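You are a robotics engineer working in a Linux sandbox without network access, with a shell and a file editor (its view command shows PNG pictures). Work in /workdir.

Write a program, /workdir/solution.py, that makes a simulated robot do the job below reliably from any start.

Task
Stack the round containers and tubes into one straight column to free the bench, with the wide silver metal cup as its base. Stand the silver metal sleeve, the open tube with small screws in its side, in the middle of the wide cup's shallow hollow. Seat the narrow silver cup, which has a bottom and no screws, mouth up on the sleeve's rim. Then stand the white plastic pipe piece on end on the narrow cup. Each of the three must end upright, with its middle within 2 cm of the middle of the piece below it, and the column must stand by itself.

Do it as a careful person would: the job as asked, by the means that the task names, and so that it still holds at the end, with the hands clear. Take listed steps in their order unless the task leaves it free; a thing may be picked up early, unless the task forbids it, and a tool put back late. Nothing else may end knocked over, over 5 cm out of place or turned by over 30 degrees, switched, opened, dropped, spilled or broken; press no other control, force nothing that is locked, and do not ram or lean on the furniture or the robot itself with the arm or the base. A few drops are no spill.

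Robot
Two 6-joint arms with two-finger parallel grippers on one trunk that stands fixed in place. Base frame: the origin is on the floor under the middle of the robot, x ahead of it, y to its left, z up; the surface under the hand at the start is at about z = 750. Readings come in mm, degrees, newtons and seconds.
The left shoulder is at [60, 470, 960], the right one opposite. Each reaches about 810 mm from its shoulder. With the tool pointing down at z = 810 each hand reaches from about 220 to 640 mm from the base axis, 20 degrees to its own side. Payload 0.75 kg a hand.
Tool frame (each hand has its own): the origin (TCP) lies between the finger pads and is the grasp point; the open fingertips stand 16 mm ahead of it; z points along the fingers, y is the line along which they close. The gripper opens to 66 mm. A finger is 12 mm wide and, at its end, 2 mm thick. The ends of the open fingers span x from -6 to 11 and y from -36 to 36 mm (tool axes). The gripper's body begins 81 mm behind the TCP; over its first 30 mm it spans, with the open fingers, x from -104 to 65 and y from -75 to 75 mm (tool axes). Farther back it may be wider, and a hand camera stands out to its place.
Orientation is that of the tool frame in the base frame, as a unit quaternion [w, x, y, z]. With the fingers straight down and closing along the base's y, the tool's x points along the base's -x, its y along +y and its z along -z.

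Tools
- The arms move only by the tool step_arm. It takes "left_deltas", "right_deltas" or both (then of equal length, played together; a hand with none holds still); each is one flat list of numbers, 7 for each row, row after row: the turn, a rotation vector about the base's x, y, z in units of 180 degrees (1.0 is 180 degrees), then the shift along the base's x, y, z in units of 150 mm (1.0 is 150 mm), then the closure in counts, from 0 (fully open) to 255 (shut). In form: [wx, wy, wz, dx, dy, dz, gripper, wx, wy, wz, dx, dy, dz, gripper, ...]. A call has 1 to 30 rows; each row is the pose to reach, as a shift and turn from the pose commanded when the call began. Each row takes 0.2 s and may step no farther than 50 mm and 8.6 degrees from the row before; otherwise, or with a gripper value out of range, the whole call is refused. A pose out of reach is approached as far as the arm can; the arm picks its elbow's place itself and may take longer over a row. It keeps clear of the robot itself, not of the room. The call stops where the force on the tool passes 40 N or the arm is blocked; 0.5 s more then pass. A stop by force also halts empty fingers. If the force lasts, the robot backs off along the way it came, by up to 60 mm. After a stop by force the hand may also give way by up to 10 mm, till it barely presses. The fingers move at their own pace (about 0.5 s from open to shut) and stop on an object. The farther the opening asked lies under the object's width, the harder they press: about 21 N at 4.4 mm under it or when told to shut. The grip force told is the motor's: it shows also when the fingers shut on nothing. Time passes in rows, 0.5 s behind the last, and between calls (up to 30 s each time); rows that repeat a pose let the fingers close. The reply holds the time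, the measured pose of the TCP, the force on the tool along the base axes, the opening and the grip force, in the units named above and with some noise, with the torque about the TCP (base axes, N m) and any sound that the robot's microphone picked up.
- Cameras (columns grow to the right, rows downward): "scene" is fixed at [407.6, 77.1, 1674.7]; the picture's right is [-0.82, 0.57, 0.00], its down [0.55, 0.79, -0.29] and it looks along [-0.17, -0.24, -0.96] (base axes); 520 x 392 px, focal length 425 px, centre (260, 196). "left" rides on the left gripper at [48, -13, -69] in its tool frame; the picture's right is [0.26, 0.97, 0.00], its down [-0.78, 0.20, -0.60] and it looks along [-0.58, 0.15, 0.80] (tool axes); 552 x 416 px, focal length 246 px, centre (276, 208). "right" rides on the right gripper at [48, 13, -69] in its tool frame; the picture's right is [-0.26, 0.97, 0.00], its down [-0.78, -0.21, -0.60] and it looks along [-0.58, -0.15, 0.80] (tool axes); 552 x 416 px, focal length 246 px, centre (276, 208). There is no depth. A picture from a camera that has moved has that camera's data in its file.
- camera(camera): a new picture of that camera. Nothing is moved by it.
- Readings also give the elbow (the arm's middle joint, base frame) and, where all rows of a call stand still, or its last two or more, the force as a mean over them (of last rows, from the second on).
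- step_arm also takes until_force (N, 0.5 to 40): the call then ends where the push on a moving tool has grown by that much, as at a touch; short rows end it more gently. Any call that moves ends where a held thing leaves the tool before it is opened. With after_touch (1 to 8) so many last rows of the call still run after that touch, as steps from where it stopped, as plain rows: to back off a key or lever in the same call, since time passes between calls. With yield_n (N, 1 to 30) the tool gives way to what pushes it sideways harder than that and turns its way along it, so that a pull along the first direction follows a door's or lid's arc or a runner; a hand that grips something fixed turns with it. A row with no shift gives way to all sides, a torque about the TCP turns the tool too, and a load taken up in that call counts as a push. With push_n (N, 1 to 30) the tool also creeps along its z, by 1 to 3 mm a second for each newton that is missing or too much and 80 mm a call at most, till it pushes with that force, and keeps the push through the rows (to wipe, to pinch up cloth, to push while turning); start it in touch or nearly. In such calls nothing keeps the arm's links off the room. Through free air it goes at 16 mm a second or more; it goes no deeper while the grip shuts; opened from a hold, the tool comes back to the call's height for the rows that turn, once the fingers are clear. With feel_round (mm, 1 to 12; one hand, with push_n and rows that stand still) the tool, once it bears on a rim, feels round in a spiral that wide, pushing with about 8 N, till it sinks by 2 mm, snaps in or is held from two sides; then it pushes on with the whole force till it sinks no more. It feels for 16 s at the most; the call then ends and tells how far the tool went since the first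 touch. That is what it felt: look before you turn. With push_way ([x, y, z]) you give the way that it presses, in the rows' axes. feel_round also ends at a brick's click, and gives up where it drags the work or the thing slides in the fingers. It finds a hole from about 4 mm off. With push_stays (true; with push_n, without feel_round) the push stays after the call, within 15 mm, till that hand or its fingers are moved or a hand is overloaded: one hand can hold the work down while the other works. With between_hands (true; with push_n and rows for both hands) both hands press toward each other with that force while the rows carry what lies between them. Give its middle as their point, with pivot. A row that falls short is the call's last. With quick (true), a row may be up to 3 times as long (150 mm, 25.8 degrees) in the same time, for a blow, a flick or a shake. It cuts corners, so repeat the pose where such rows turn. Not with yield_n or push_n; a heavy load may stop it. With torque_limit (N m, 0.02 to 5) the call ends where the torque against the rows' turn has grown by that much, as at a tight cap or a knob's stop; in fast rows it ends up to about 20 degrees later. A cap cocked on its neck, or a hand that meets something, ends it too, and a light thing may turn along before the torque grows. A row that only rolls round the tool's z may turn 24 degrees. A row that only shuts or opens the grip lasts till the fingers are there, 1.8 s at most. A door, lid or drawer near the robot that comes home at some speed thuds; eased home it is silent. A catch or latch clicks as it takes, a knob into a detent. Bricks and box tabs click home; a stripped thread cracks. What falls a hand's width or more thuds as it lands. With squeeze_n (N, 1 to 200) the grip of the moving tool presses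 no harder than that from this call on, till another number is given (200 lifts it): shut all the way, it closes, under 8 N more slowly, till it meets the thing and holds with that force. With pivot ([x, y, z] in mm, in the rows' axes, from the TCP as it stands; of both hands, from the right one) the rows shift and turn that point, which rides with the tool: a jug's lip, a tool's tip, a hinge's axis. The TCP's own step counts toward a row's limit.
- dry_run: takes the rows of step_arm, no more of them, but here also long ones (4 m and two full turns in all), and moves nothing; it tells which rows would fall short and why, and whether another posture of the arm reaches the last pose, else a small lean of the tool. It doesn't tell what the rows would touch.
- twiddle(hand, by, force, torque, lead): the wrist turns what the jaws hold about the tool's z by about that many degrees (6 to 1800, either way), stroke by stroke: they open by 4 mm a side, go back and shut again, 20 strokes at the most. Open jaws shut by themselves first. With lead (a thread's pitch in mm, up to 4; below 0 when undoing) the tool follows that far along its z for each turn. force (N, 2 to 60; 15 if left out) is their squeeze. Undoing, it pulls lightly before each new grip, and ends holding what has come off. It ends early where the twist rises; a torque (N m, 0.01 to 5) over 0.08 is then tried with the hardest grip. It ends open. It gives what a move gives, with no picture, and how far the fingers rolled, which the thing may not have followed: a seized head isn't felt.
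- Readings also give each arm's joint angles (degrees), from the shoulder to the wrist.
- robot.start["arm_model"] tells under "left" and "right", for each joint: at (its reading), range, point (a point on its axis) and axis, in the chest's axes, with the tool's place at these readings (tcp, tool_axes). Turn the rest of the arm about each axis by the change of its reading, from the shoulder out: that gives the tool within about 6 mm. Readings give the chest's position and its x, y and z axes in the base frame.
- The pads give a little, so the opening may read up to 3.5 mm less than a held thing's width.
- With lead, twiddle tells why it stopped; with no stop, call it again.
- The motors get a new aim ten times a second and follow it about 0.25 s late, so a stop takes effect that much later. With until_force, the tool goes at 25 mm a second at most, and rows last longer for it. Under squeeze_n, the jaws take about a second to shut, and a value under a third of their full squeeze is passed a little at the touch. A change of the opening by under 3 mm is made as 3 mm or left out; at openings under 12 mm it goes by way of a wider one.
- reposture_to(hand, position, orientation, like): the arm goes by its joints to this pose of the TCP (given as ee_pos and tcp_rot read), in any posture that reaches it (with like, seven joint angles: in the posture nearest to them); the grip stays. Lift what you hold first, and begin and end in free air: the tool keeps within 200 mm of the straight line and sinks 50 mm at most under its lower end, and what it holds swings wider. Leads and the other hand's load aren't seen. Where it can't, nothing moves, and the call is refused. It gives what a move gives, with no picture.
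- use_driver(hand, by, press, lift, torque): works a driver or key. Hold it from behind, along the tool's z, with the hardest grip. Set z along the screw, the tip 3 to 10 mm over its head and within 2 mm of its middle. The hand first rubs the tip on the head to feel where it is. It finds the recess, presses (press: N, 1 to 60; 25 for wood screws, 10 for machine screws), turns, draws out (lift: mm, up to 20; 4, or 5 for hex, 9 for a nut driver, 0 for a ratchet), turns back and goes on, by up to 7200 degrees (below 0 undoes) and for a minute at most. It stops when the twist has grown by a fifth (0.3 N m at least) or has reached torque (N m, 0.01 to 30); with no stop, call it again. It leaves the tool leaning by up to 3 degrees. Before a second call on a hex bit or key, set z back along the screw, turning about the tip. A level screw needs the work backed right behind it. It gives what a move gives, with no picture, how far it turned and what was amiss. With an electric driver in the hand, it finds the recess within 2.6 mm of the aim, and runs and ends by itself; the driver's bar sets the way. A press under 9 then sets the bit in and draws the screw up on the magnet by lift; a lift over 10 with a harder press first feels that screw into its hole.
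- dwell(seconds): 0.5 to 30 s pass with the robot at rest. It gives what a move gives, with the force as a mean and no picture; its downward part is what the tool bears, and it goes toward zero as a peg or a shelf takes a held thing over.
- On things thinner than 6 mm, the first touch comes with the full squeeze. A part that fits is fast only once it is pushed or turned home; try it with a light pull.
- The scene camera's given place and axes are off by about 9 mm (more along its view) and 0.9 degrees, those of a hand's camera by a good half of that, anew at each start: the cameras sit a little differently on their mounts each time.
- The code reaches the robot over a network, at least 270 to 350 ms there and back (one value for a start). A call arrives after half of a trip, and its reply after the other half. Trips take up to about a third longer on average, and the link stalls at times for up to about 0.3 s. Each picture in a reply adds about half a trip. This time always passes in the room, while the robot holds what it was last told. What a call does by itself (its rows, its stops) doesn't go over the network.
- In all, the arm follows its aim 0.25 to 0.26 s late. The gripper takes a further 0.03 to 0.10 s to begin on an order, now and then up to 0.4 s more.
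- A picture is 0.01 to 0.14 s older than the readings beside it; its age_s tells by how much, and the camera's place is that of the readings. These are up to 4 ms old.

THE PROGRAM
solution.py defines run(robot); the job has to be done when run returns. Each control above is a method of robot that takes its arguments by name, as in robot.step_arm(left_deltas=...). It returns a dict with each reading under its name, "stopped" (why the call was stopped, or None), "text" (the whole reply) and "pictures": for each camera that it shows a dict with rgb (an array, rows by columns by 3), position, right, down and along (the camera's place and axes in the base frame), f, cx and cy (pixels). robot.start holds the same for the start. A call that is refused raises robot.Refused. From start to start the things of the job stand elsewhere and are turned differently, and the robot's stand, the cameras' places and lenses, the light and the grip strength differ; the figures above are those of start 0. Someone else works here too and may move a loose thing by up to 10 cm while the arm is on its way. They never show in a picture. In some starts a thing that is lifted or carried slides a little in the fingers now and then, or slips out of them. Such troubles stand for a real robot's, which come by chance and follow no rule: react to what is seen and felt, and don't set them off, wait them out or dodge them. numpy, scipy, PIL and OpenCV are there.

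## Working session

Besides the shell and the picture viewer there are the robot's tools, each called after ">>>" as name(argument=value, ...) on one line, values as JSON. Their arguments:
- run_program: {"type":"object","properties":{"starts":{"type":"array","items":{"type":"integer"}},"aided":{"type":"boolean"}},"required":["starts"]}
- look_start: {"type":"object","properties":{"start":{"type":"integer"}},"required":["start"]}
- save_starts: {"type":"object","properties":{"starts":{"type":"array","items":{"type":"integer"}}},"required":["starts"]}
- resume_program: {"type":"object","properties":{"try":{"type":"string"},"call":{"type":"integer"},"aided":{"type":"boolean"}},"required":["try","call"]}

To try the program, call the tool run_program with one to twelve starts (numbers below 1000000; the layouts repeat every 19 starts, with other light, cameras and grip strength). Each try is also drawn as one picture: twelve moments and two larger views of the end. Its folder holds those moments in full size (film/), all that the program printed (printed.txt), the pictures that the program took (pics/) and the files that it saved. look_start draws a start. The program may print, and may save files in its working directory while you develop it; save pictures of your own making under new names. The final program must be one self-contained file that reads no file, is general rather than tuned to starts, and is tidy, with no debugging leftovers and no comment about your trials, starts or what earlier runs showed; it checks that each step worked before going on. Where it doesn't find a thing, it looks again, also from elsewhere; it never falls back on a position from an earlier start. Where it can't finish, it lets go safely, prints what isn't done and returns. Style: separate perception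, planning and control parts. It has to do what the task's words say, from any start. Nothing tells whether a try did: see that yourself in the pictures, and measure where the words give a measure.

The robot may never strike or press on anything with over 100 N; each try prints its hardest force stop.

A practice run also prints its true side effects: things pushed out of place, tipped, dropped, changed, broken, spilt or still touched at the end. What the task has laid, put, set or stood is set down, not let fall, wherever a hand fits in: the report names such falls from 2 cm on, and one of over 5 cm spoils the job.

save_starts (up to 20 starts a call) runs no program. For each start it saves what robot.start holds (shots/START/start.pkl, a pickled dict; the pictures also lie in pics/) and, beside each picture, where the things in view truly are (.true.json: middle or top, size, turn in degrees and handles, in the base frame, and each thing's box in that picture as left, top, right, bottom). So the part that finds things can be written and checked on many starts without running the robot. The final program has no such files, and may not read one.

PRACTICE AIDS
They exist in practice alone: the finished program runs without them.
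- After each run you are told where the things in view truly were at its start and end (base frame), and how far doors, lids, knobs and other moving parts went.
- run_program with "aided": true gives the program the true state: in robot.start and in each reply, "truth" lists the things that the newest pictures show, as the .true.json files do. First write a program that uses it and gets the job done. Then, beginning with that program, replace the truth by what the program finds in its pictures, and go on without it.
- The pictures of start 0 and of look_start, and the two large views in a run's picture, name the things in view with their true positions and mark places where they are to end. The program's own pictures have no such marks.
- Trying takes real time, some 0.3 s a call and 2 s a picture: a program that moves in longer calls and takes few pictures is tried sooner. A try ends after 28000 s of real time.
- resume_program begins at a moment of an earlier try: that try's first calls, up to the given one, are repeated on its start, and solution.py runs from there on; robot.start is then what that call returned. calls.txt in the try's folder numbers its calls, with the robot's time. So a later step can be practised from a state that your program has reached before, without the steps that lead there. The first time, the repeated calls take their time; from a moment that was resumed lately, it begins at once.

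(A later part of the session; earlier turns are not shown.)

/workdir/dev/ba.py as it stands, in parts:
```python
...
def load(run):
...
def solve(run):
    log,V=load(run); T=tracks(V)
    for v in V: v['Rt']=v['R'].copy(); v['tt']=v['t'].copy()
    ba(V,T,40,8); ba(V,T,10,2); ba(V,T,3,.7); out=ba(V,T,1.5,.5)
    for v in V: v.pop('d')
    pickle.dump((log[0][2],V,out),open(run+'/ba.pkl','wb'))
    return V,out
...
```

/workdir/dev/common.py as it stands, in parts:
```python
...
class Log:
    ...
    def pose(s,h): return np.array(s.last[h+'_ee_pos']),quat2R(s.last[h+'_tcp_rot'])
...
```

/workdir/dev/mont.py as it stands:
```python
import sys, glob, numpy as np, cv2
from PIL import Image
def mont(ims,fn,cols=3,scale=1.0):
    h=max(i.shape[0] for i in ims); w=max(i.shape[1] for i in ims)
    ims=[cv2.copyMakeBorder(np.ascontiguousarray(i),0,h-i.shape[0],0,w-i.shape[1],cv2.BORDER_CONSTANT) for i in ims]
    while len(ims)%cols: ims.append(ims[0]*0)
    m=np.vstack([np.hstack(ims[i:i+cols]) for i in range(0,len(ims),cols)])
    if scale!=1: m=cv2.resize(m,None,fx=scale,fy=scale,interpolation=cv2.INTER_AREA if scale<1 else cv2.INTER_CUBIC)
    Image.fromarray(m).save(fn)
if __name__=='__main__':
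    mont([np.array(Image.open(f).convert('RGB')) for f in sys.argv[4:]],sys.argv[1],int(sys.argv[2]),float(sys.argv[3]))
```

```bash
mkdir -p /workdir/src; cd /workdir; cat > dev/prof3.py <<'E'
import sys; sys.path.insert(0,'/workdir/dev')
from common import *
import cv2
from scipy.ndimage import map_coordinates, gaussian_filter
from scipy.optimize import least_squares
np.set_printoptions(suppress=True,precision=2,linewidth=200)
st,V=pickle.load(open('runs/003_start8/true.pkl','rb'))
T={t['name']:t for t in st['truth']}
def pr(R,t,X,f=246.4):
    d=(X-t)@R; return d[...,:2]/d[...,2:]*f+[275.5,207.5]
names=['narrow metal cup','pipe offcut','metal sleeve','wide metal cup']
views={n:list(range(2+7*i,9+7*i)) for i,n in enumerate(names)}
views['pipe offcut']+=list(range(30,37)); views['wide metal cup']=list(range(44,51))+[23,24,25,26,27]; views['metal sleeve']+=list(range(37,44))
rings={'narrow metal cup':[(26.1,0,'mouth'),(28.6,0,'rim'),(31,1.3,'rim'),(25,10,'in'),(25,43,'in'),(31,51,'out'),(31,9,'out')],
'pipe offcut':[(21.9,0,'mouth'),(24.9,0,'rim'),(21.9,75,'in'),(24.9,75,'out')],
'metal sleeve':[(22.9,.7,'mouth'),(27.9,.7,'rim'),(22.9,62,'in'),(27.9,62,'out')],
'wide metal cup':[(39.2,0,'mouth'),(42.5,0,'rim'),(45.4,1.5,'rim'),(38,11,'in'),(38,27,'in'),(45.4,65,'out')]}
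for v in V:
    g=v['g']/255.; v['G']=gaussian_filter(g,.7,order=(0,1)),gaussian_filter(g,.7,order=(1,0))
th=np.linspace(0,2*np.pi,90,endpoint=False)
for n in names:
    top=np.array([*T[n]['centre'][:2],T[n]['foot_top_z'][1]]); RG=rings[n]; vs=views[n]; k=len(RG)
    x0=np.r_[np.ravel([r[:2] for r in RG]),RG[-1][0],np.zeros(3),np.zeros(3*len(vs))]; x=x0.copy()
    def pts(x,j):
        c=top+x[2*k+1:2*k+4]+x[2*k+4+3*j:2*k+7+3*j]; e=V[vs[j]]['tw']-top; P=[];D=[];vis=[];pol=[]
        for i,(_,_,w) in enumerate(RG):
            r,d=x[2*i:2*i+2]; p=np.c_[r*np.cos(th),r*np.sin(th),-d+0*th]; P.append(p); D.append(np.c_[-np.sin(th),np.cos(th),0*th])
            vis.append(th>-1 if w in('mouth','rim') else (p[:,:2]@e[:2]>r*r*1.1) if w=='out' else np.linalg.norm(p[:,:2]+d/(e[2]+d)*(e[:2]-p[:,:2]),axis=1)<RG[0][0]-1.5); pol.append(th*0+(w=='mouth'))
        dist=np.linalg.norm(e[:2]); r=x[2*k]
        for s in (-1,1):
            a=np.arctan2(e[1],e[0])+s*np.arccos(min(1,RG[-1][0]/dist)); z=np.linspace(14,T[n]['size'][2]-4,15); P.append(np.c_[r*np.cos(a)+0*z,r*np.sin(a)+0*z,-z]); D.append(np.tile([0,0,1.],(15,1))); vis.append(z*0+dist>r*2); pol.append(z*0)
        return c+np.vstack(P),np.vstack(D),np.concatenate(vis),np.concatenate(pol)
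    for rng in (2.5,2,1.5,1.5,1.5):
        O=[]
        for j,vi in enumerate(vs):
            v=V[vi]; P,D,vis,pol=pts(x,j); u=pr(v['Rw'],v['tw'],P); t=pr(v['Rw'],v['tw'],P+.1*D)-u; t/=np.linalg.norm(t,axis=1)[:,None]; nn=np.c_[-t[:,1],t[:,0]]
            ts=np.arange(-rng,rng+.01,.1); q=u[:,None]+nn[:,None]*ts[:,None]; co=[q[...,1],q[...,0]]
            r=map_coordinates(v['G'][0],co,order=3,prefilter=False)*nn[:,:1]+map_coordinates(v['G'][1],co,order=3,prefilter=False)*nn[:,1:]
            r=np.where(pol[:,None]>0,r,abs(r)); kk=r.argmax(1); ok=vis&(kk>0)&(kk<len(ts)-1)&(r.max(1)>.008)
            O.append((u+nn*ts[kk][:,None],nn,ok*np.minimum(1,r.max(1)/.03)))
        def res(x):
            o=[x[2*k+4:]*10,(x[:2*k+4]-x0[:2*k+4])*.3,[x[1]*100-x0[1]*100]]
            for j,vi in enumerate(vs): o.append(((pr(V[vi]['Rw'],V[vi]['tw'],pts(x,j)[0])-O[j][0])*O[j][1]).sum(1)*O[j][2])
            return np.concatenate(o)
        r=least_squares(res,x,loss='soft_l1',f_scale=.4,max_nfev=15); x=r.x
    print(n,'shift',x[2*k+1:2*k+4],'side',x[2*k].round(2))
    for i in range(k): print('   ',RG[i],x[2*i:2*i+2],sum(o[2][90*i:90*i+90].sum() for o in O).round())
E
time python3 dev/prof3.py
```

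```text
narrow metal cup shift [-0.3   0.38  0.74] side 31.13
    (26.1, 0, 'mouth') [25.81 -0.  ] 568.0
    (28.6, 0, 'rim') [28.41 -1.9 ] 527.0
    (31, 1.3, 'rim') [31.03 -0.06] 454.0
    (25, 10, 'in') [25.3  10.68] 194.0
    (25, 43, 'in') [26.13 46.01] 138.0
    (31, 51, 'out') [30.88 50.92] 71.0
    (31, 9, 'out') [30.86 10.44] 116.0
pipe offcut shift [-0.22  0.12 -0.2 ] side 25.09
    (21.9, 0, 'mouth') [21.88  0.  ] 1033.0
    (24.9, 0, 'rim') [25.01  0.13] 955.0
    (21.9, 75, 'in') [21.68 72.39] 282.0
    (24.9, 75, 'out') [25.12 73.02] 169.0
metal sleeve shift [0.11 0.   0.24] side 28.01
    (22.9, 0.7, 'mouth') [22.93  0.7 ] 1104.0
    (27.9, 0.7, 'rim') [28.01  0.61] 934.0
    (22.9, 62, 'in') [22.91 60.57] 317.0
    (27.9, 62, 'out') [27.92 60.75] 126.0
wide metal cup shift [ 0.02 -0.1   0.28] side 45.51
    (39.2, 0, 'mouth') [39.18  0.  ] 961.0
    (42.5, 0, 'rim') [42.41 -2.21] 819.0
    (45.4, 1.5, 'rim') [45.54  0.1 ] 725.0
    (38, 11, 'in') [37.57 10.01] 423.0
    (38, 27, 'in') [39.34 29.94] 520.0
    (45.4, 65, 'out') [45.5  64.46] 34.0
real	0m23.235s
user	0m31.667s
sys	0m0.771s
```

```bash
cd /workdir; cat > src/a_base.py <<'E'
"""Stack the sleeve, the narrow cup and the pipe piece on the wide cup.

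The file has four parts: perception (what a picture shows), estimation (where the
pieces and the hands really are), planning (which hand takes a piece, and how) and
control (moving the arms and doing the job).  Lengths are in mm, angles in radians.
"""
from dataclasses import dataclass, replace

import cv2
import numpy as np
from scipy.spatial.transform import Rotation

UP = np.array([0.0, 0.0, 1.0])
DEG = np.pi / 180
BENCH_Z = 750.0
BENCH_AREA = ((140.0, 640.0), (-460.0, 380.0))  # x and y range searched for the pieces
OPEN_WIDTH = 66.0
HANDS = ("left", "right")


class Trouble(Exception):
    """A step did not work."""


# ======================================================================================
# Geometry
# ======================================================================================

def unit(v):
    return v / np.linalg.norm(v, axis=-1, keepdims=True)


def turn(rotvec):
    return cv2.Rodrigues(np.asarray(rotvec, float))[0]


def turn_between(start, end):
    """The rotation vector that takes orientation `start` to `end`."""
    return Rotation.from_matrix(end @ start.T).as_rotvec()


def angle_between(a, b):
    return float(np.arctan2(np.linalg.norm(np.cross(a, b)), a @ b))


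def across(axis):
    """Two unit vectors square to `axis` and to each other."""
    first = unit(np.cross(axis, np.eye(3)[np.argmin(np.abs(axis))]))
    return first, np.cross(axis, first)


def orthonormal(columns):
    u, _, vt = np.linalg.svd(np.array(columns, float).T)
    return u @ vt


@dataclass(frozen=True)
class Pose:
    R: np.ndarray
    p: np.ndarray

    def __matmul__(self, other):
        return Pose(self.R @ other.R, self.apply(other.p))

    def apply(self, points):
        return points @ self.R.T + self.p

    def inverse(self):
        return Pose(self.R.T, -self.R.T @ self.p)

    def shifted(self, shift):
        return Pose(self.R, self.p + shift)

    def toward(self, other, share):
        return Pose(turn(share * turn_between(self.R, other.R)) @ self.R,
                    self.p + share * (other.p - self.p))


@dataclass(frozen=True)
class Shape:
    """A round piece.  `rings` are its visible circles as (radius, depth under the top, place)."""
    name: str
    height: float
    radius: float
    bore: float
    floor: float  # depth of the hollow; the whole height for an open tube
    rings: tuple


WIDE_CUP = Shape("wide cup", 66.0, 45.5, 39.2, 27.0,
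                 ((39.2, 0.0, "mouth"), (42.4, -2.0, "rim"), (45.5, 0.0, "rim"), (45.5, 65.0, "foot")))
SLEEVE = Shape("sleeve", 62.0, 28.0, 22.9, 62.0,
               ((22.9, 0.5, "mouth"), (28.0, 0.5, "rim"), (22.9, 61.0, "inside"), (28.0, 61.0, "foot")))
NARROW_CUP = Shape("narrow cup", 52.0, 31.0, 25.8, 43.0,
                   ((25.8, -0.4, "mouth"), (28.4, -2.2, "rim"), (31.0, -0.4, "rim"), (31.0, 51.0, "foot")))
PIPE = Shape("pipe piece", 75.0, 25.0, 21.9, 75.0,
             ((21.9, 0.0, "mouth"), (25.0, 0.0, "rim"), (21.9, 74.0, "inside"), (25.0, 74.0, "foot")))
COLUMN = (WIDE_CUP, SLEEVE, NARROW_CUP, PIPE)
SCREW_DEPTH, SCREW_REACH = 22.0, 43.0  # of the sleeve's two opposite screws, from its top and axis


@dataclass(frozen=True)
class Piece:
    """A shape at a place: `top` is the middle of its mouth, `axis` points out of the mouth."""
    shape: Shape
    top: np.ndarray
    axis: np.ndarray

    @property
    def foot(self):
        return self.top - self.shape.height * self.axis

    @property
    def middle(self):
        return self.top - self.shape.height / 2 * self.axis

    def moved(self, pose):
        return Piece(self.shape, pose.apply(self.top), pose.R @ self.axis)

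    def hides(self, points, eye):
        """Which of `points` this piece, taken as solid, hides from `eye`."""
        samples = points[:, None] + np.geomspace(0.01, 1.0, 40)[:, None] * (eye - points)[:, None]
        return (self.distance(samples) < 1.0).any(axis=1)

    def distance(self, points):
        """Distance of `points` from the solid piece; negative inside it."""
        offset = points - self.middle
        along = offset @ self.axis
        radial = np.sqrt(np.maximum((offset ** 2).sum(-1) - along ** 2, 0)) - self.shape.radius
        axial = np.abs(along) - self.shape.height / 2
        return np.hypot(np.maximum(radial, 0), np.maximum(axial, 0)) + np.minimum(np.maximum(radial, axial), 0)


E
cat > src/b_percept.py <<'E'
# ======================================================================================
# Perception
# ======================================================================================

TIP_Z, TIP_X, TIP_THICKNESS = 16.0, (-1.2, 8.7), 1.8  # a fingertip, in tool axes
FINGER_FRONT = np.array([0.207, 0.427, -1.0])  # how its outline runs back from there
FINGER_BACK = np.array([-0.351, 0.097, -1.0])


class Picture:
    """A camera picture with its edge fields and the pose (right, down, along) it was taken from."""

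    def __init__(self, shot, pose):
        self.pose = pose
        self.f = shot["f"]
        self.centre = np.array([shot["cx"], shot["cy"]]) - 0.5
        self.rgb = shot["rgb"].astype(np.float32) + 1
        self.size = np.array(self.rgb.shape[1::-1])
        grey = self.rgb.mean(axis=2)
        self.grey = np.sqrt(grey / np.percentile(grey, 80)).astype(np.float32)
        self.slope, self.grain = edge_slope(self.grey, 0.7)
        self.direction = edge_direction(self.slope, self.grain)
        self.soft_direction = edge_direction(*edge_slope(self.grey, 1.3))
        self.blocked = np.zeros(grey.shape, np.uint8)

    def local(self, points):
        return (points - self.pose.p) @ self.pose.R

    def project(self, points):
        local = self.local(points)
        return local[..., :2] / np.maximum(local[..., 2:], 1.0) * self.f + self.centre

    def project_edge(self, points, tangents):
        """Pixels of edge points, and the edge's normals there."""
        pixels = self.project(points)
        run = unit(self.project(points + 0.1 * tangents) - pixels + 1e-12)
        return pixels, np.stack([-run[:, 1], run[:, 0]], axis=1)

    def normal_rates(self, points, normals):
        """How far each point moves along its normal, in pixels, for each mm that it is shifted."""
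        local = self.local(points)
        depth = np.maximum(local[:, 2:], 1.0)
        rates = np.hstack([normals, -(normals * local[:, :2]).sum(1, keepdims=True) / depth])
        return (rates * self.f / depth) @ self.pose.R.T

    def shows(self, pixels):
        inside = ((pixels > 3) & (pixels < self.size - 4)).all(axis=-1)
        return inside & (lookup(self.blocked, pixels) == 0)

    def block_fingers(self, tool, width):
        for side in (-1, 1):
            front, back = finger_corners(width, side)
            outline = np.array([front + 55 * FINGER_FRONT * [1, side, 1], front, front - [0, side * TIP_THICKNESS, 0],
                                back, back + 70 * FINGER_BACK * [1, side, 1], [0, side * 150, -50]])
            corners = np.clip(self.project(tool.apply(outline)), -5000, 5000)
            cv2.fillPoly(self.blocked, [np.round(corners).astype(np.int32)], 1)
        self.blocked = cv2.dilate(self.blocked, np.ones((7, 7), np.uint8))

    def nearest_edges(self, pixels, normals, rising, reach):
        """Offset along each normal to the best edge within `reach`, and how clear that edge is (0 to 1)."""
        steps = np.arange(-reach - 0.25, reach + 0.3, 0.25)
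        slopes = (sample(self.slope, pixels[:, None] + steps[:, None] * normals[:, None]) * normals[:, None]).sum(-1)
        slopes = np.where(rising[:, None], slopes, np.abs(slopes))
        before, middle, after = slopes[:, :-2], slopes[:, 1:-1], slopes[:, 2:]
        clarity = np.where((middle > before) & (middle >= after) & (middle > 0),
                           middle ** 2 / (middle ** 2 + self.grain ** 2), 0)
        best = (clarity * np.exp(-0.25 * (steps[1:-1] / reach) ** 2)).argmax(axis=1)
        a, b, c, clear = (v[np.arange(len(pixels)), best] for v in (before, middle, after, clarity))
        vertex = np.clip(0.5 * (c - a) / np.maximum(2 * b - a - c, 1e-9), -0.5, 0.5)
        return steps[best + 1] + 0.25 * vertex, clear


def sample(image, pixels):
    grid = np.clip(pixels, -10, 2000).astype(np.float32).reshape(pixels.shape[0], -1, 2)
    values = cv2.remap(image, grid, None, cv2.INTER_CUBIC, borderMode=cv2.BORDER_REPLICATE)
    return values.reshape(pixels.shape[:-1] + image.shape[2:])


def lookup(image, pixels):
    columns = np.clip(pixels[..., 0] + 0.5, 0, image.shape[1] - 1).astype(int)
    rows = np.clip(pixels[..., 1] + 0.5, 0, image.shape[0] - 1).astype(int)
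    return image[rows, columns]


def edge_slope(grey, blur):
    """The brightness gradient, and the size under which it is mostly grain."""
    smooth = cv2.GaussianBlur(grey, (0, 0), blur)
    slope = np.dstack(np.gradient(smooth)[::-1]).astype(np.float32)
    return slope, 2.0 * float(np.median(np.linalg.norm(slope, axis=2))) + 0.004 / blur


def edge_direction(slope, grain):
    return slope / np.sqrt((slope ** 2).sum(-1, keepdims=True) + grain ** 2)


def agreement(directions, normals, rising):
    """1 where a clear edge runs as expected, about 0 on plain or cluttered ground."""
    along = (directions * normals).sum(-1)
    return np.where(rising, along * np.abs(along), 2 * along ** 2 - (directions ** 2).sum(-1))


# ---- the camera's place on its hand, from the fingertips that it sees ----

def finger_corners(width, side):
    return (np.array([TIP_X[1], side * (width / 2 + TIP_THICKNESS), TIP_Z]),
            np.array([TIP_X[0], side * width / 2, TIP_Z]))


def finger_outline(width):
    """Points and tangents along both fingertips, in tool axes; the normals point off the fingers."""
    points, tangents = [], []
    for side in (-1, 1):
        front, back = finger_corners(width, side)
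        for start, run, lengths, sense in ((front, FINGER_FRONT * [1, side, 1], np.linspace(2, 22, 16), -side),
                                           (back, np.array([1.0, 0, 0]), np.linspace(1.5, 8.4, 12), -side),
                                           (back, FINGER_BACK * [1, side, 1], np.linspace(2, 26, 16), side)):
            points.append(start + lengths[:, None] * run)
            tangents.append(np.tile(sense * run, (len(lengths), 1)))
    return np.vstack(points), np.vstack(tangents)


def fit_mount(shot, mount, width):
    """The camera's pose in tool axes, starting from `mount`, and how well the fingertips match it."""
    picture = Picture(shot, mount)
    points, tangents = finger_outline(width)
    rising = np.ones(len(points), bool)
    _, normals = picture.project_edge(points, tangents)
    grid = np.meshgrid(np.arange(-14, 14.1), np.arange(-14, 14.1), np.arange(-28, 28.1, 2))
    shifts = np.stack(grid, -1).reshape(-1, 3) @ mount.R.T
    slopes = lookup(edge_slope(picture.grey, 2.5)[0], picture.project(points - shifts[:, None]))
    picture.pose = mount.shifted(shifts[np.minimum((slopes * normals).sum(-1), 0.05).sum(1).argmax()])
    for reach in (5.0, 3.0, 2.0, 1.5, 1.5):
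        pixels, normals = picture.project_edge(points, tangents)
        offsets, clarity = picture.nearest_edges(pixels, normals, rising, reach)
        rates = picture.normal_rates(points, normals)
        rates = np.hstack([rates, np.cross(points - picture.pose.p, rates)])
        weights = clarity / (1 + (2 * offsets / reach) ** 2) / 0.6 ** 2
        prior = np.array([1e-3] * 3 + [(0.4 * DEG) ** -2] * 3)
        drift = np.r_[np.zeros(3), turn_between(mount.R, picture.pose.R)]
        step = -np.linalg.solve((rates.T * weights) @ rates + np.diag(prior),
                                rates.T @ (weights * offsets) + prior * drift)
        picture.pose = Pose(turn(step[3:]) @ picture.pose.R, picture.pose.p + step[:3])
    return picture.pose, float(np.mean(clarity * (np.abs(offsets) < 0.7)))


# ---- the pose of a piece whose place is roughly known ----

@dataclass(frozen=True)
class Sighting:
    piece: Piece
    information: np.ndarray  # on (shift of the top, turn of the axis), from this picture alone
    mouth: float             # how well the mouth's edge matches, up to 1
    body: float              # how well the other edges match, up to 1
    seen: float              # the share of the mouth that is in view

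    @property
    def score(self):
        return (self.mouth + self.body) / 2


def visible_edges(picture, piece, others=()):
    """Points, tangents and places of the piece's edges that the picture can show."""
    shape, eye = piece.shape, picture.pose.p - piece.top
    u, v = across(piece.axis)
    height, beside = eye @ piece.axis, np.array([eye @ u, eye @ v])
    angles = np.linspace(0, 2 * np.pi, 72, endpoint=False)
    circle = np.stack([np.cos(angles), np.sin(angles)], axis=1)
    points, tangents, places = [], [], []
    for radius, depth, place in shape.rings:
        if place == "foot":
            shown = circle @ beside > 1.1 * radius
        elif place == "inside":
            exit_point = radius * circle + depth / max(height + depth, 1.0) * (beside - radius * circle)
            shown = (np.linalg.norm(exit_point, axis=1) < shape.bore - 2) & (height > 0)
        else:
            shown = (height > 3) | ((circle @ beside > radius) & (radius >= shape.radius))
        points.append(radius * circle[shown] @ [u, v] - depth * piece.axis)
        tangents.append(circle[shown] @ [v, -u])
        places += [place] * int(shown.sum())
    if np.linalg.norm(beside) > max(1.5 * shape.radius, 0.2 * height):
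        depths = np.linspace(8, shape.height - 4, 14)[:, None]
        for side in (-1, 1):
            angle = np.arctan2(beside[1], beside[0]) + side * np.arccos(shape.radius / np.linalg.norm(beside))
            points.append(shape.radius * (np.cos(angle) * u + np.sin(angle) * v) - depths * piece.axis)
            tangents.append(np.tile(piece.axis, (len(depths), 1)))
            places += ["side"] * len(depths)
    points = piece.top + np.vstack(points)
    shown = picture.shows(picture.project(points)) & (picture.local(points)[:, 2] > 15)
    for other in others:
        shown &= ~other.hides(points, picture.pose.p)
    return points[shown], np.vstack(tangents)[shown], np.array(places, str)[shown]


def align_piece(picture, piece, others, slack):
    """Shift the piece by up to `slack` across and along the view to where its edges match best."""
    points, tangents, places = visible_edges(picture, piece, others)
    if len(points) < 20:
        return piece
    pixels, normals = picture.project_edge(points, tangents)
    local, middle = picture.local(piece.top), picture.project(piece.top)
    scale = picture.f / max(local[2], 30.0)
    reach = min(slack * scale, 45.0)
    steps = np.linspace(-reach, reach, 2 * int(np.ceil(reach / 1.4)) + 1)
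    shifts = np.stack(np.meshgrid(steps, steps), -1).reshape(-1, 2)
    zoom = min(slack, 15.0) / np.linalg.norm(local)
    rising = places == "mouth"
    best = (-np.inf, None, None)
    for factor in 1 + np.linspace(-zoom, zoom, 2 * int(zoom * piece.shape.radius * scale / 1.2 + 0.5) + 3):
        moved = (middle + factor * (pixels - middle)) + shifts[:, None]
        scores = agreement(lookup(picture.soft_direction, moved), normals, rising) @ np.where(rising, 1.0, 0.5)
        if scores.max() > best[0]:
            best = (scores.max(), shifts[scores.argmax()], factor)
    _, shift, factor = best
    return replace(piece, top=picture.pose.apply((local + np.r_[shift * local[2] / picture.f, 0]) / factor))


def fit_piece(picture, guess, others=(), slack=6.0, lean=3 * DEG):
    """Fit the piece's edges near `guess`, whose place is good to `slack` and whose axis to `lean`."""
    piece = align_piece(picture, guess, others, slack)
    prior = np.array([slack ** -2] * 3 + [lean ** -2] * 3)
    for reach in (3.0, 2.5, 2.0, 1.5, 1.25, 1.25):
        points, tangents, places = visible_edges(picture, piece, others)
        if len(points) < 20:
            return None
        pixels, normals = picture.project_edge(points, tangents)
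        mouth = places == "mouth"
        offsets, clarity = picture.nearest_edges(pixels, normals, mouth, reach)
        rates = picture.normal_rates(points, normals)
        rates = np.hstack([rates, np.cross(points - piece.top, rates)])
        weights = np.where(mouth, 1.0, 0.5) * clarity / (1 + (2.5 * offsets / reach) ** 2)
        information = (rates.T * weights) @ rates
        drift = np.r_[piece.top - guess.top, np.cross(guess.axis, piece.axis)]
        step = np.linalg.solve(information + np.diag(prior), rates.T @ (weights * offsets) - prior * drift)
        piece = Piece(piece.shape, piece.top + step[:3], turn(step[3:]) @ piece.axis)
    match = agreement(sample(picture.direction, pixels + offsets[:, None] * normals), normals, mouth)
    match = np.maximum(match, 0) * (clarity > 0) * np.exp(-(offsets / 1.1) ** 4)
    return Sighting(piece, information, float(match[mouth].sum() / max(mouth.sum(), 1)),
                    float(match[~mouth].sum() / max((~mouth).sum(), 1)), float(mouth.sum() / 72))


# ---- finding the pieces without knowing where they are ----

def ring_spots(picture, radii, level, count):
    """Places on the plane z = `level` where a ring, dark within, of one of these radii may lie."""
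    cell = 1.5
    xs, ys = (np.arange(low, high, cell) for low, high in BENCH_AREA)
    plane = np.stack(np.meshgrid(xs, ys, [level]), -1)[:, :, 0]
    pixels = picture.project(plane)
    shown = picture.shows(pixels) & (picture.local(plane)[..., 2] > 20)
    slope = edge_slope(sample(picture.grey, pixels), 1.0)[0] * shown[..., None]
    field = edge_direction(slope, 0.02).astype(np.float32)
    votes = np.zeros(shown.shape, np.float32)
    for radius in radii:
        half = int(radius / cell) + 3
        dx, dy = np.meshgrid(*[np.arange(-half, half + 1) * cell] * 2)
        distance = np.hypot(dx, dy) + 1e-6
        ring = np.exp(-0.5 * ((distance - radius) / 1.0) ** 2)
        ring /= ring.sum() * distance
        votes = np.maximum(votes, cv2.filter2D(field[..., 0], -1, ring * dx, borderType=cv2.BORDER_CONSTANT)
                           + cv2.filter2D(field[..., 1], -1, ring * dy, borderType=cv2.BORDER_CONSTANT))
    peaks = (votes >= cv2.dilate(votes, np.ones((21, 21), np.uint8))) & (votes > 0.3)
    return plane[peaks][np.argsort(-votes[peaks])[:count]]


def shades(picture, piece):
    """Log colours of the piece's rim, its inside and its outer wall, against the bench round it."""
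    shape = piece.shape
    u, v = across(piece.axis)
    angles = np.linspace(0, 2 * np.pi, 48, endpoint=False)[:, None]
    circle = np.cos(angles) * u + np.sin(angles) * v

    def colours(points):
        pixels = picture.project(points)
        pixels = pixels[picture.shows(pixels)]
        return np.log(lookup(picture.rgb, pixels)) if len(pixels) else np.full((1, 3), np.nan)

    around = np.vstack([piece.foot + (shape.radius + gap) * circle for gap in (15, 30, 45)])
    bench = colours(around[~piece.hides(around, picture.pose.p)])
    bench = np.median(bench[bench.sum(1) >= np.median(bench.sum(1))], axis=0) if np.isfinite(bench).all() else bench[0]
    rim = colours(piece.top + (shape.bore + shape.radius) / 2 * circle)
    inside = colours(np.vstack([piece.top + share * shape.bore * circle for share in (0.3, 0.55, 0.8)]))
    return rim - bench, inside - bench


E
cat > dev/lib.py <<'E'
import glob
for _f in sorted(glob.glob('/workdir/src/*.py')): exec(compile(open(_f).read(),_f,'exec'))
import pickle, json, sys
sys.path.insert(0,'/workdir/dev')
from mont import mont
np.set_printoptions(suppress=True,precision=2,linewidth=200)
TN={'metal sleeve':SLEEVE,'wide metal cup':WIDE_CUP,'narrow metal cup':NARROW_CUP,'pipe offcut':PIPE}
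def campose(p): return Pose(orthonormal([p['right'],p['down'],p['along']]),np.array(p['position'],float))
def toolpose(d,h):
    q=d[h+'_tcp_rot']; return Pose(Rotation.from_quat([*q[1:],q[0]]).as_matrix(),np.array(d[h+'_ee_pos'],float))
def draw(pic,pieces,scale=2,im=None):
    if im is None:
        im=np.clip(255*(pic.rgb/np.percentile(pic.rgb,98))**.8,0,255).astype(np.uint8); im[pic.blocked>0,2]=120
        im=cv2.resize(im,None,fx=scale,fy=scale,interpolation=cv2.INTER_CUBIC)
    for p in pieces:
        P,_,pl=visible_edges(pic,p,[o for o in pieces if o is not p and o.shape is not p.shape])
        for u,k in zip(pic.project(P),pl):
            u=np.round((u+.5)*scale-.5).astype(int); im[u[1]:u[1]+1+(scale>2),u[0]:u[0]+1+(scale>2)]=(255,0,0) if k=='mouth' else (0,255,0)
    return im
E
cat > dev/t_det.py <<'E'
from lib import *
import time
rows=[]
for s in range(int(sys.argv[1]),int(sys.argv[2])):
    d=pickle.load(open(f'/workdir/shots/{s}/start.pkl','rb'))
    for cam in ('scene','left','right'):
        shot=d['pictures'][cam]; pose=campose(shot); q=None
        if cam!='scene':
            tool=toolpose(d,cam); mount,q=fit_mount(shot,tool.inverse()@pose,66); 
            if q>.6: pose=tool@mount
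            rows.append(dict(k='mount',s=s,cam=cam,q=q,p=mount.p))
        pic=Picture(shot,pose)
        if cam!='scene': pic.block_fingers(tool,66)
        tr={TN[t['name']]:t for t in json.load(open(f'/workdir/shots/{s}/pics/000_{cam}.true.json'))['things'] if t['name'] in TN}
        found=set()
        for shapes,radii,n in (((SLEEVE,NARROW_CUP,PIPE),(20,22,24,26,28),6),((WIDE_CUP,),(36,38,40,42),3)):
            for spot in ring_spots(pic,radii,BENCH_Z+63,n):
                u=pic.project(spot); true=None
                for sh,t in tr.items():
                    b=t.get('box')
                    if b and b[0]<u[0]<b[2] and b[1]<u[1]<b[3] and np.linalg.norm(spot[:2]-t['centre'][:2])<60: true=sh.name
                r=dict(k='spot',s=s,cam=cam,u=u,true=true,spot=spot,fits={})
                for sh in shapes:
                    top=pose.p+(spot-pose.p)*(BENCH_Z+sh.height-pose.p[2])/(spot[2]-pose.p[2])
                    f=fit_piece(pic,Piece(sh,top,UP),slack=10,lean=(1 if cam=='scene' else 4)*DEG)
                    if f: r['fits'][sh.name]=(f.mouth,f.body,f.seen,f.piece.top[2]-top[2],angle_between(f.piece.axis,UP)/DEG,*shades(pic,f.piece))
                rows.append(r); found.add(true)
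        for sh,t in tr.items():
            if 'box' in t and sh.name not in found: rows.append(dict(k='miss',s=s,cam=cam,name=sh.name,box=t['box']))
pickle.dump(rows,open(f'/workdir/dev/det{sys.argv[1]}.pkl','wb'))
E
cd dev; export OMP_NUM_THREADS=1 OPENBLAS_NUM_THREADS=1; time (python3 t_det.py 0 30 & python3 t_det.py 30 59; wait)
cat > t_det2.py <<'E'
from lib import *
rows=sum((pickle.load(open(f'det{i}.pkl','rb')) for i in (0,30)),[])
q=np.array([r['q'] for r in rows if r['k']=='mount']); print('mount q',np.sort(q)[:16],np.median(q))
print([ (r['s'],r['cam'][0],r['name'][:3]) for r in rows if r['k']=='miss' and r['cam']=='scene'])
pc=lambda a:np.nanpercentile(a,[2,10,50,90,98])
for cams in (('scene',),('left','right')):
  print(cams)
  for true in [s.name for s in COLUMN]+[None]:
    for sh in COLUMN:
        F=[r['fits'][sh.name] for r in rows if r['k']=='spot' and r['cam'] in cams and r['true']==true and sh.name in r['fits'] and r['fits'][sh.name][2]>.6]
        if len(F)>3: print(f'{str(true):11s} as {sh.name:11s}',len(F),'mouth',pc([f[0] for f in F]),'body',pc([f[1] for f in F]),'dz',pc([f[3] for f in F]).round())
        if len(F)>3 and (true==sh.name or true is None and sh in (WIDE_CUP,SLEEVE)): print('        rim',pc([np.median(f[5].mean(1)) for f in F]),'in',pc([np.median(f[6].mean(1)) for f in F]),'in15',pc([np.percentile(f[6].mean(1),15) for f in F]),'rimblue',pc([np.median(f[5][:,2]-f[5][:,0]) for f in F]),'inblue',pc([np.median(f[6][:,2]-f[6][:,0]) for f in F]))
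E
python3 t_det2.py
```

```text
mount q [0.74 0.8  0.81 0.86 0.86 0.87 0.88 0.88 0.89 0.9  0.9  0.9  0.91 0.91 0.91 0.91] 0.9576890895748533
[(1, 's', 'sle'), (12, 's', 'sle'), (35, 's', 'pip'), (36, 's', 'nar'), (38, 's', 'nar'), (45, 's', 'sle'), (52, 's', 'wid'), (58, 's', 'sle')]
('scene',)
wide cup    as wide cup    58 mouth [0.6  0.74 0.92 1.05 1.09] body [0.44 0.57 0.72 0.83 0.86] dz [-13.  -9.  -2.   9.  11.]
        rim [-0.28 -0.2   0.04  0.19  0.24] in [-1.04 -0.85 -0.42 -0.29 -0.21] in15 [-1.27 -1.14 -0.63 -0.5  -0.42] rimblue [0.04 0.08 0.11 0.14 0.15] inblue [-0.09 -0.06 -0.02  0.01  0.02]
sleeve      as wide cup    26 mouth [0.18 0.2  0.26 0.35 0.37] body [0.1  0.12 0.17 0.22 0.26] dz [-10.  -9.  -5.  -0.   5.]
sleeve      as sleeve      70 mouth [0.34 0.44 1.02 1.09 1.14] body [0.11 0.19 0.68 0.84 0.93] dz [-15. -11.  -1.   8.  12.]
        rim [-0.88 -0.63 -0.02  0.18  0.24] in [-1.86 -1.63 -1.17 -0.73 -0.61] in15 [-2.6  -2.21 -1.56 -1.14 -0.97] rimblue [-0.02 -0.    0.09  0.11  0.12] inblue [-0.12 -0.06 -0.01  0.03  0.04]
sleeve      as narrow cup  70 mouth [0.21 0.35 0.5  0.73 0.86] body [0.16 0.19 0.48 0.64 0.71] dz [-35. -29. -16.  -1.   2.]
sleeve      as pipe piece  70 mouth [0.28 0.38 1.01 1.07 1.09] body [0.17 0.26 0.48 0.66 0.78] dz [-5. -1.  7. 18. 23.]
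narrow cup  as wide cup    13 mouth [0.25 0.26 0.3  0.39 0.48] body [0.15 0.18 0.2  0.25 0.29] dz [-12.  -7.  -3.  -0.   2.]
narrow cup  as sleeve      55 mouth [0.41 0.44 0.54 0.71 0.89] body [0.34 0.49 0.64 0.72 0.75] dz [-4. -2.  3.  7. 18.]
narrow cup  as narrow cup  55 mouth [0.61 0.72 1.02 1.13 1.17] body [0.4  0.5  0.69 0.8  0.88] dz [-12.  -8.   0.  10.  13.]
        rim [-0.31 -0.18  0.03  0.18  0.33] in [-1.04 -0.88 -0.57 -0.32 -0.2 ] in15 [-1.27 -1.15 -0.88 -0.48 -0.32] rimblue [0.08 0.1  0.12 0.15 0.17] inblue [0.06 0.08 0.13 0.16 0.17]
narrow cup  as pipe piece  55 mouth [0.02 0.07 0.36 0.54 0.78] body [0.31 0.41 0.57 0.71 0.75] dz [-1. -1.  4.  8. 12.]
pipe piece  as sleeve      61 mouth [0.21 0.65 1.01 1.16 1.17] body [0.27 0.43 0.65 0.86 0.89] dz [-39. -36. -25. -11.   0.]
pipe piece  as narrow cup  61 mouth [0.15 0.18 0.32 0.45 0.52] body [0.22 0.27 0.39 0.51 0.56] dz [-22.  -9.  -3.   2.   3.]
pipe piece  as pipe piece  61 mouth [0.31 0.68 1.01 1.16 1.18] body [0.29 0.71 0.9  1.02 1.06] dz [-18. -13.  -6.   1.   4.]
        rim [-0.45  0.19  0.39  0.48  0.53] in [-1.5  -1.17 -0.62 -0.25 -0.16] in15 [-2.46 -1.99 -1.42 -0.82 -0.36] rimblue [-0.    0.03  0.11  0.16  0.18] inblue [-0.08 -0.03  0.06  0.11  0.13]
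None        as wide cup    80 mouth [0.19 0.21 0.33 0.49 0.56] body [0.12 0.17 0.31 0.53 0.57] dz [-10.  -7.  -2.   5.   8.]
        rim [-1.6  -1.43 -0.94 -0.26 -0.04] in [-1.79 -1.58 -1.35 -0.99 -0.76] in15 [-3.11 -2.25 -1.62 -1.12 -1.05] rimblue [-0.49 -0.45 -0.28  0.05  0.09] inblue [-0.52 -0.51 -0.41  0.09  0.14]
None        as sleeve      166 mouth [0.15 0.21 0.35 0.52 0.56] body [0.06 0.08 0.15 0.25 0.36] dz [-6. -4.  0.  3.  6.]
        rim [-1.82 -1.28 -0.69 -0.12  0.  ] in [-2.23 -1.91 -1.12 -0.61 -0.39] in15 [-3.25 -2.61 -1.45 -0.9  -0.6 ] rimblue [-0.54 -0.45 -0.    0.05  0.1 ] inblue [-0.52 -0.44 -0.    0.1   0.2 ]
None        as narrow cup  166 mouth [0.1  0.17 0.29 0.41 0.47] body [0.08 0.11 0.19 0.3  0.36] dz [-7. -4. -1.  3.  5.]
None        as pipe piece  166 mouth [0.2  0.25 0.37 0.5  0.55] body [0.07 0.1  0.18 0.29 0.35] dz [-7. -4. -0.  3.  5.]
('left', 'right')
wide cup    as wide cup    51 mouth [0.22 0.44 0.76 0.97 1.02] body [0.17 0.48 0.69 0.85 0.94] dz [-8. -7. -2.  4.  7.]
        rim [-0.47 -0.32 -0.02  0.11  0.23] in [-0.88 -0.72 -0.46 -0.28 -0.24] in15 [-1.2  -0.94 -0.67 -0.54 -0.49] rimblue [-0.03  0.08  0.12  0.13  0.15] inblue [-0.09 -0.06 -0.02  0.01  0.01]
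wide cup    as sleeve      37 mouth [0.15 0.17 0.24 0.35 0.39] body [0.06 0.08 0.19 0.32 0.4 ] dz [-12. -10.  -3.   7.   9.]
wide cup    as narrow cup  37 mouth [0.12 0.16 0.23 0.33 0.36] body [0.08 0.1  0.25 0.34 0.39] dz [-13. -11.  -1.   8.  12.]
wide cup    as pipe piece  37 mouth [0.13 0.18 0.24 0.31 0.36] body [0.09 0.1  0.21 0.3  0.33] dz [-13. -10.  -4.   7.   9.]
sleeve      as wide cup    42 mouth [0.11 0.13 0.21 0.32 0.41] body [0.07 0.08 0.12 0.17 0.19] dz [-17. -12.  -9.  -3.  -1.]
sleeve      as sleeve      82 mouth [0.19 0.23 0.99 1.01 1.05] body [0.11 0.15 0.58 0.71 0.76] dz [-12.  -7.  -0.   6.   9.]
        rim [-0.87 -0.6  -0.16  0.02  0.15] in [-1.73 -1.36 -1.13 -0.64 -0.53] in15 [-2.08 -1.86 -1.41 -1.06 -0.73] rimblue [-0.02 -0.01  0.1   0.11  0.12] inblue [-0.11 -0.07  0.    0.04  0.05]
sleeve      as narrow cup  81 mouth [0.2  0.25 0.94 1.   1.03] body [0.12 0.15 0.46 0.58 0.65] dz [-29. -27. -19.  -0.   8.]
sleeve      as pipe piece  81 mouth [0.19 0.25 0.98 1.01 1.05] body [0.1  0.14 0.4  0.56 0.64] dz [-11.  -8.  -0.   6.   8.]
narrow cup  as wide cup    52 mouth [0.1  0.14 0.24 0.32 0.36] body [0.09 0.1  0.17 0.24 0.26] dz [-14. -13.  -8.   4.   8.]
narrow cup  as sleeve      74 mouth [0.28 0.52 0.88 0.99 1.06] body [0.19 0.33 0.51 0.62 0.69] dz [-2. -0. 15. 23. 25.]
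narrow cup  as narrow cup  73 mouth [0.28 0.69 0.95 1.02 1.07] body [0.2  0.52 0.63 0.79 0.84] dz [-18. -13.  -1.   3.   5.]
        rim [-0.33 -0.09  0.06  0.21  0.29] in [-1.15 -0.9  -0.66 -0.36 -0.17] in15 [-1.3  -1.14 -0.91 -0.64 -0.45] rimblue [0.04 0.1  0.13 0.15 0.17] inblue [0.06 0.1  0.14 0.17 0.18]
narrow cup  as pipe piece  74 mouth [0.26 0.5  0.79 1.01 1.06] body [0.18 0.28 0.44 0.6  0.63] dz [-1.  4. 13. 21. 26.]
pipe piece  as sleeve      85 mouth [0.2  0.26 0.85 1.02 1.08] body [0.08 0.12 0.39 0.66 0.77] dz [-21. -14.  -7.   2.   8.]
pipe piece  as narrow cup  84 mouth [0.09 0.19 0.63 1.01 1.06] body [0.11 0.15 0.4  0.6  0.63] dz [-32. -27. -16.  -3.   6.]
pipe piece  as pipe piece  84 mouth [0.19 0.25 0.91 1.04 1.09] body [0.13 0.15 0.84 0.95 1.01] dz [-14.  -9.  -2.   4.   7.]
        rim [-0.42 -0.33  0.3   0.41  0.48] in [-1.02 -0.83 -0.45 -0.22 -0.12] in15 [-1.74 -1.5  -1.01 -0.52 -0.35] rimblue [-0.01  0.01  0.1   0.15  0.18] inblue [-0.05  0.01  0.08  0.11  0.12]
None        as wide cup    184 mouth [0.14 0.2  0.3  0.49 0.55] body [0.1  0.12 0.2  0.34 0.45] dz [-12.  -9.  -4.   6.  11.]
        rim [-1.12 -0.8  -0.4  -0.22 -0.15] in [-1.77 -1.44 -0.79 -0.41 -0.28] in15 [-3.16 -2.83 -1.28 -0.93 -0.75] rimblue [-0.45 -0.37 -0.17 -0.02  0.03] inblue [-0.54 -0.5  -0.28  0.06  0.12]
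None        as sleeve      418 mouth [0.17 0.22 0.34 0.47 0.58] body [0.07 0.09 0.16 0.3  0.36] dz [-12.  -8.  -1.   7.  11.]
        rim [-1.34 -0.92 -0.52 -0.19 -0.03] in [-2.68 -2.16 -0.92 -0.41 -0.26] in15 [-3.5  -3.01 -1.21 -0.67 -0.48] rimblue [-0.55 -0.49 -0.13  0.01  0.08] inblue [-0.65 -0.55 -0.23  0.09  0.31]
None        as narrow cup  416 mouth [0.16 0.2  0.32 0.47 0.55] body [0.08 0.11 0.19 0.32 0.37] dz [-12.  -9.  -2.   5.  10.]
None        as pipe piece  418 mouth [0.16 0.23 0.34 0.48 0.58] body [0.07 0.1  0.18 0.29 0.37] dz [-12.  -8.  -1.   7.  12.]
real	1m19.084s
user	2m19.930s
sys	0m9.936s
```

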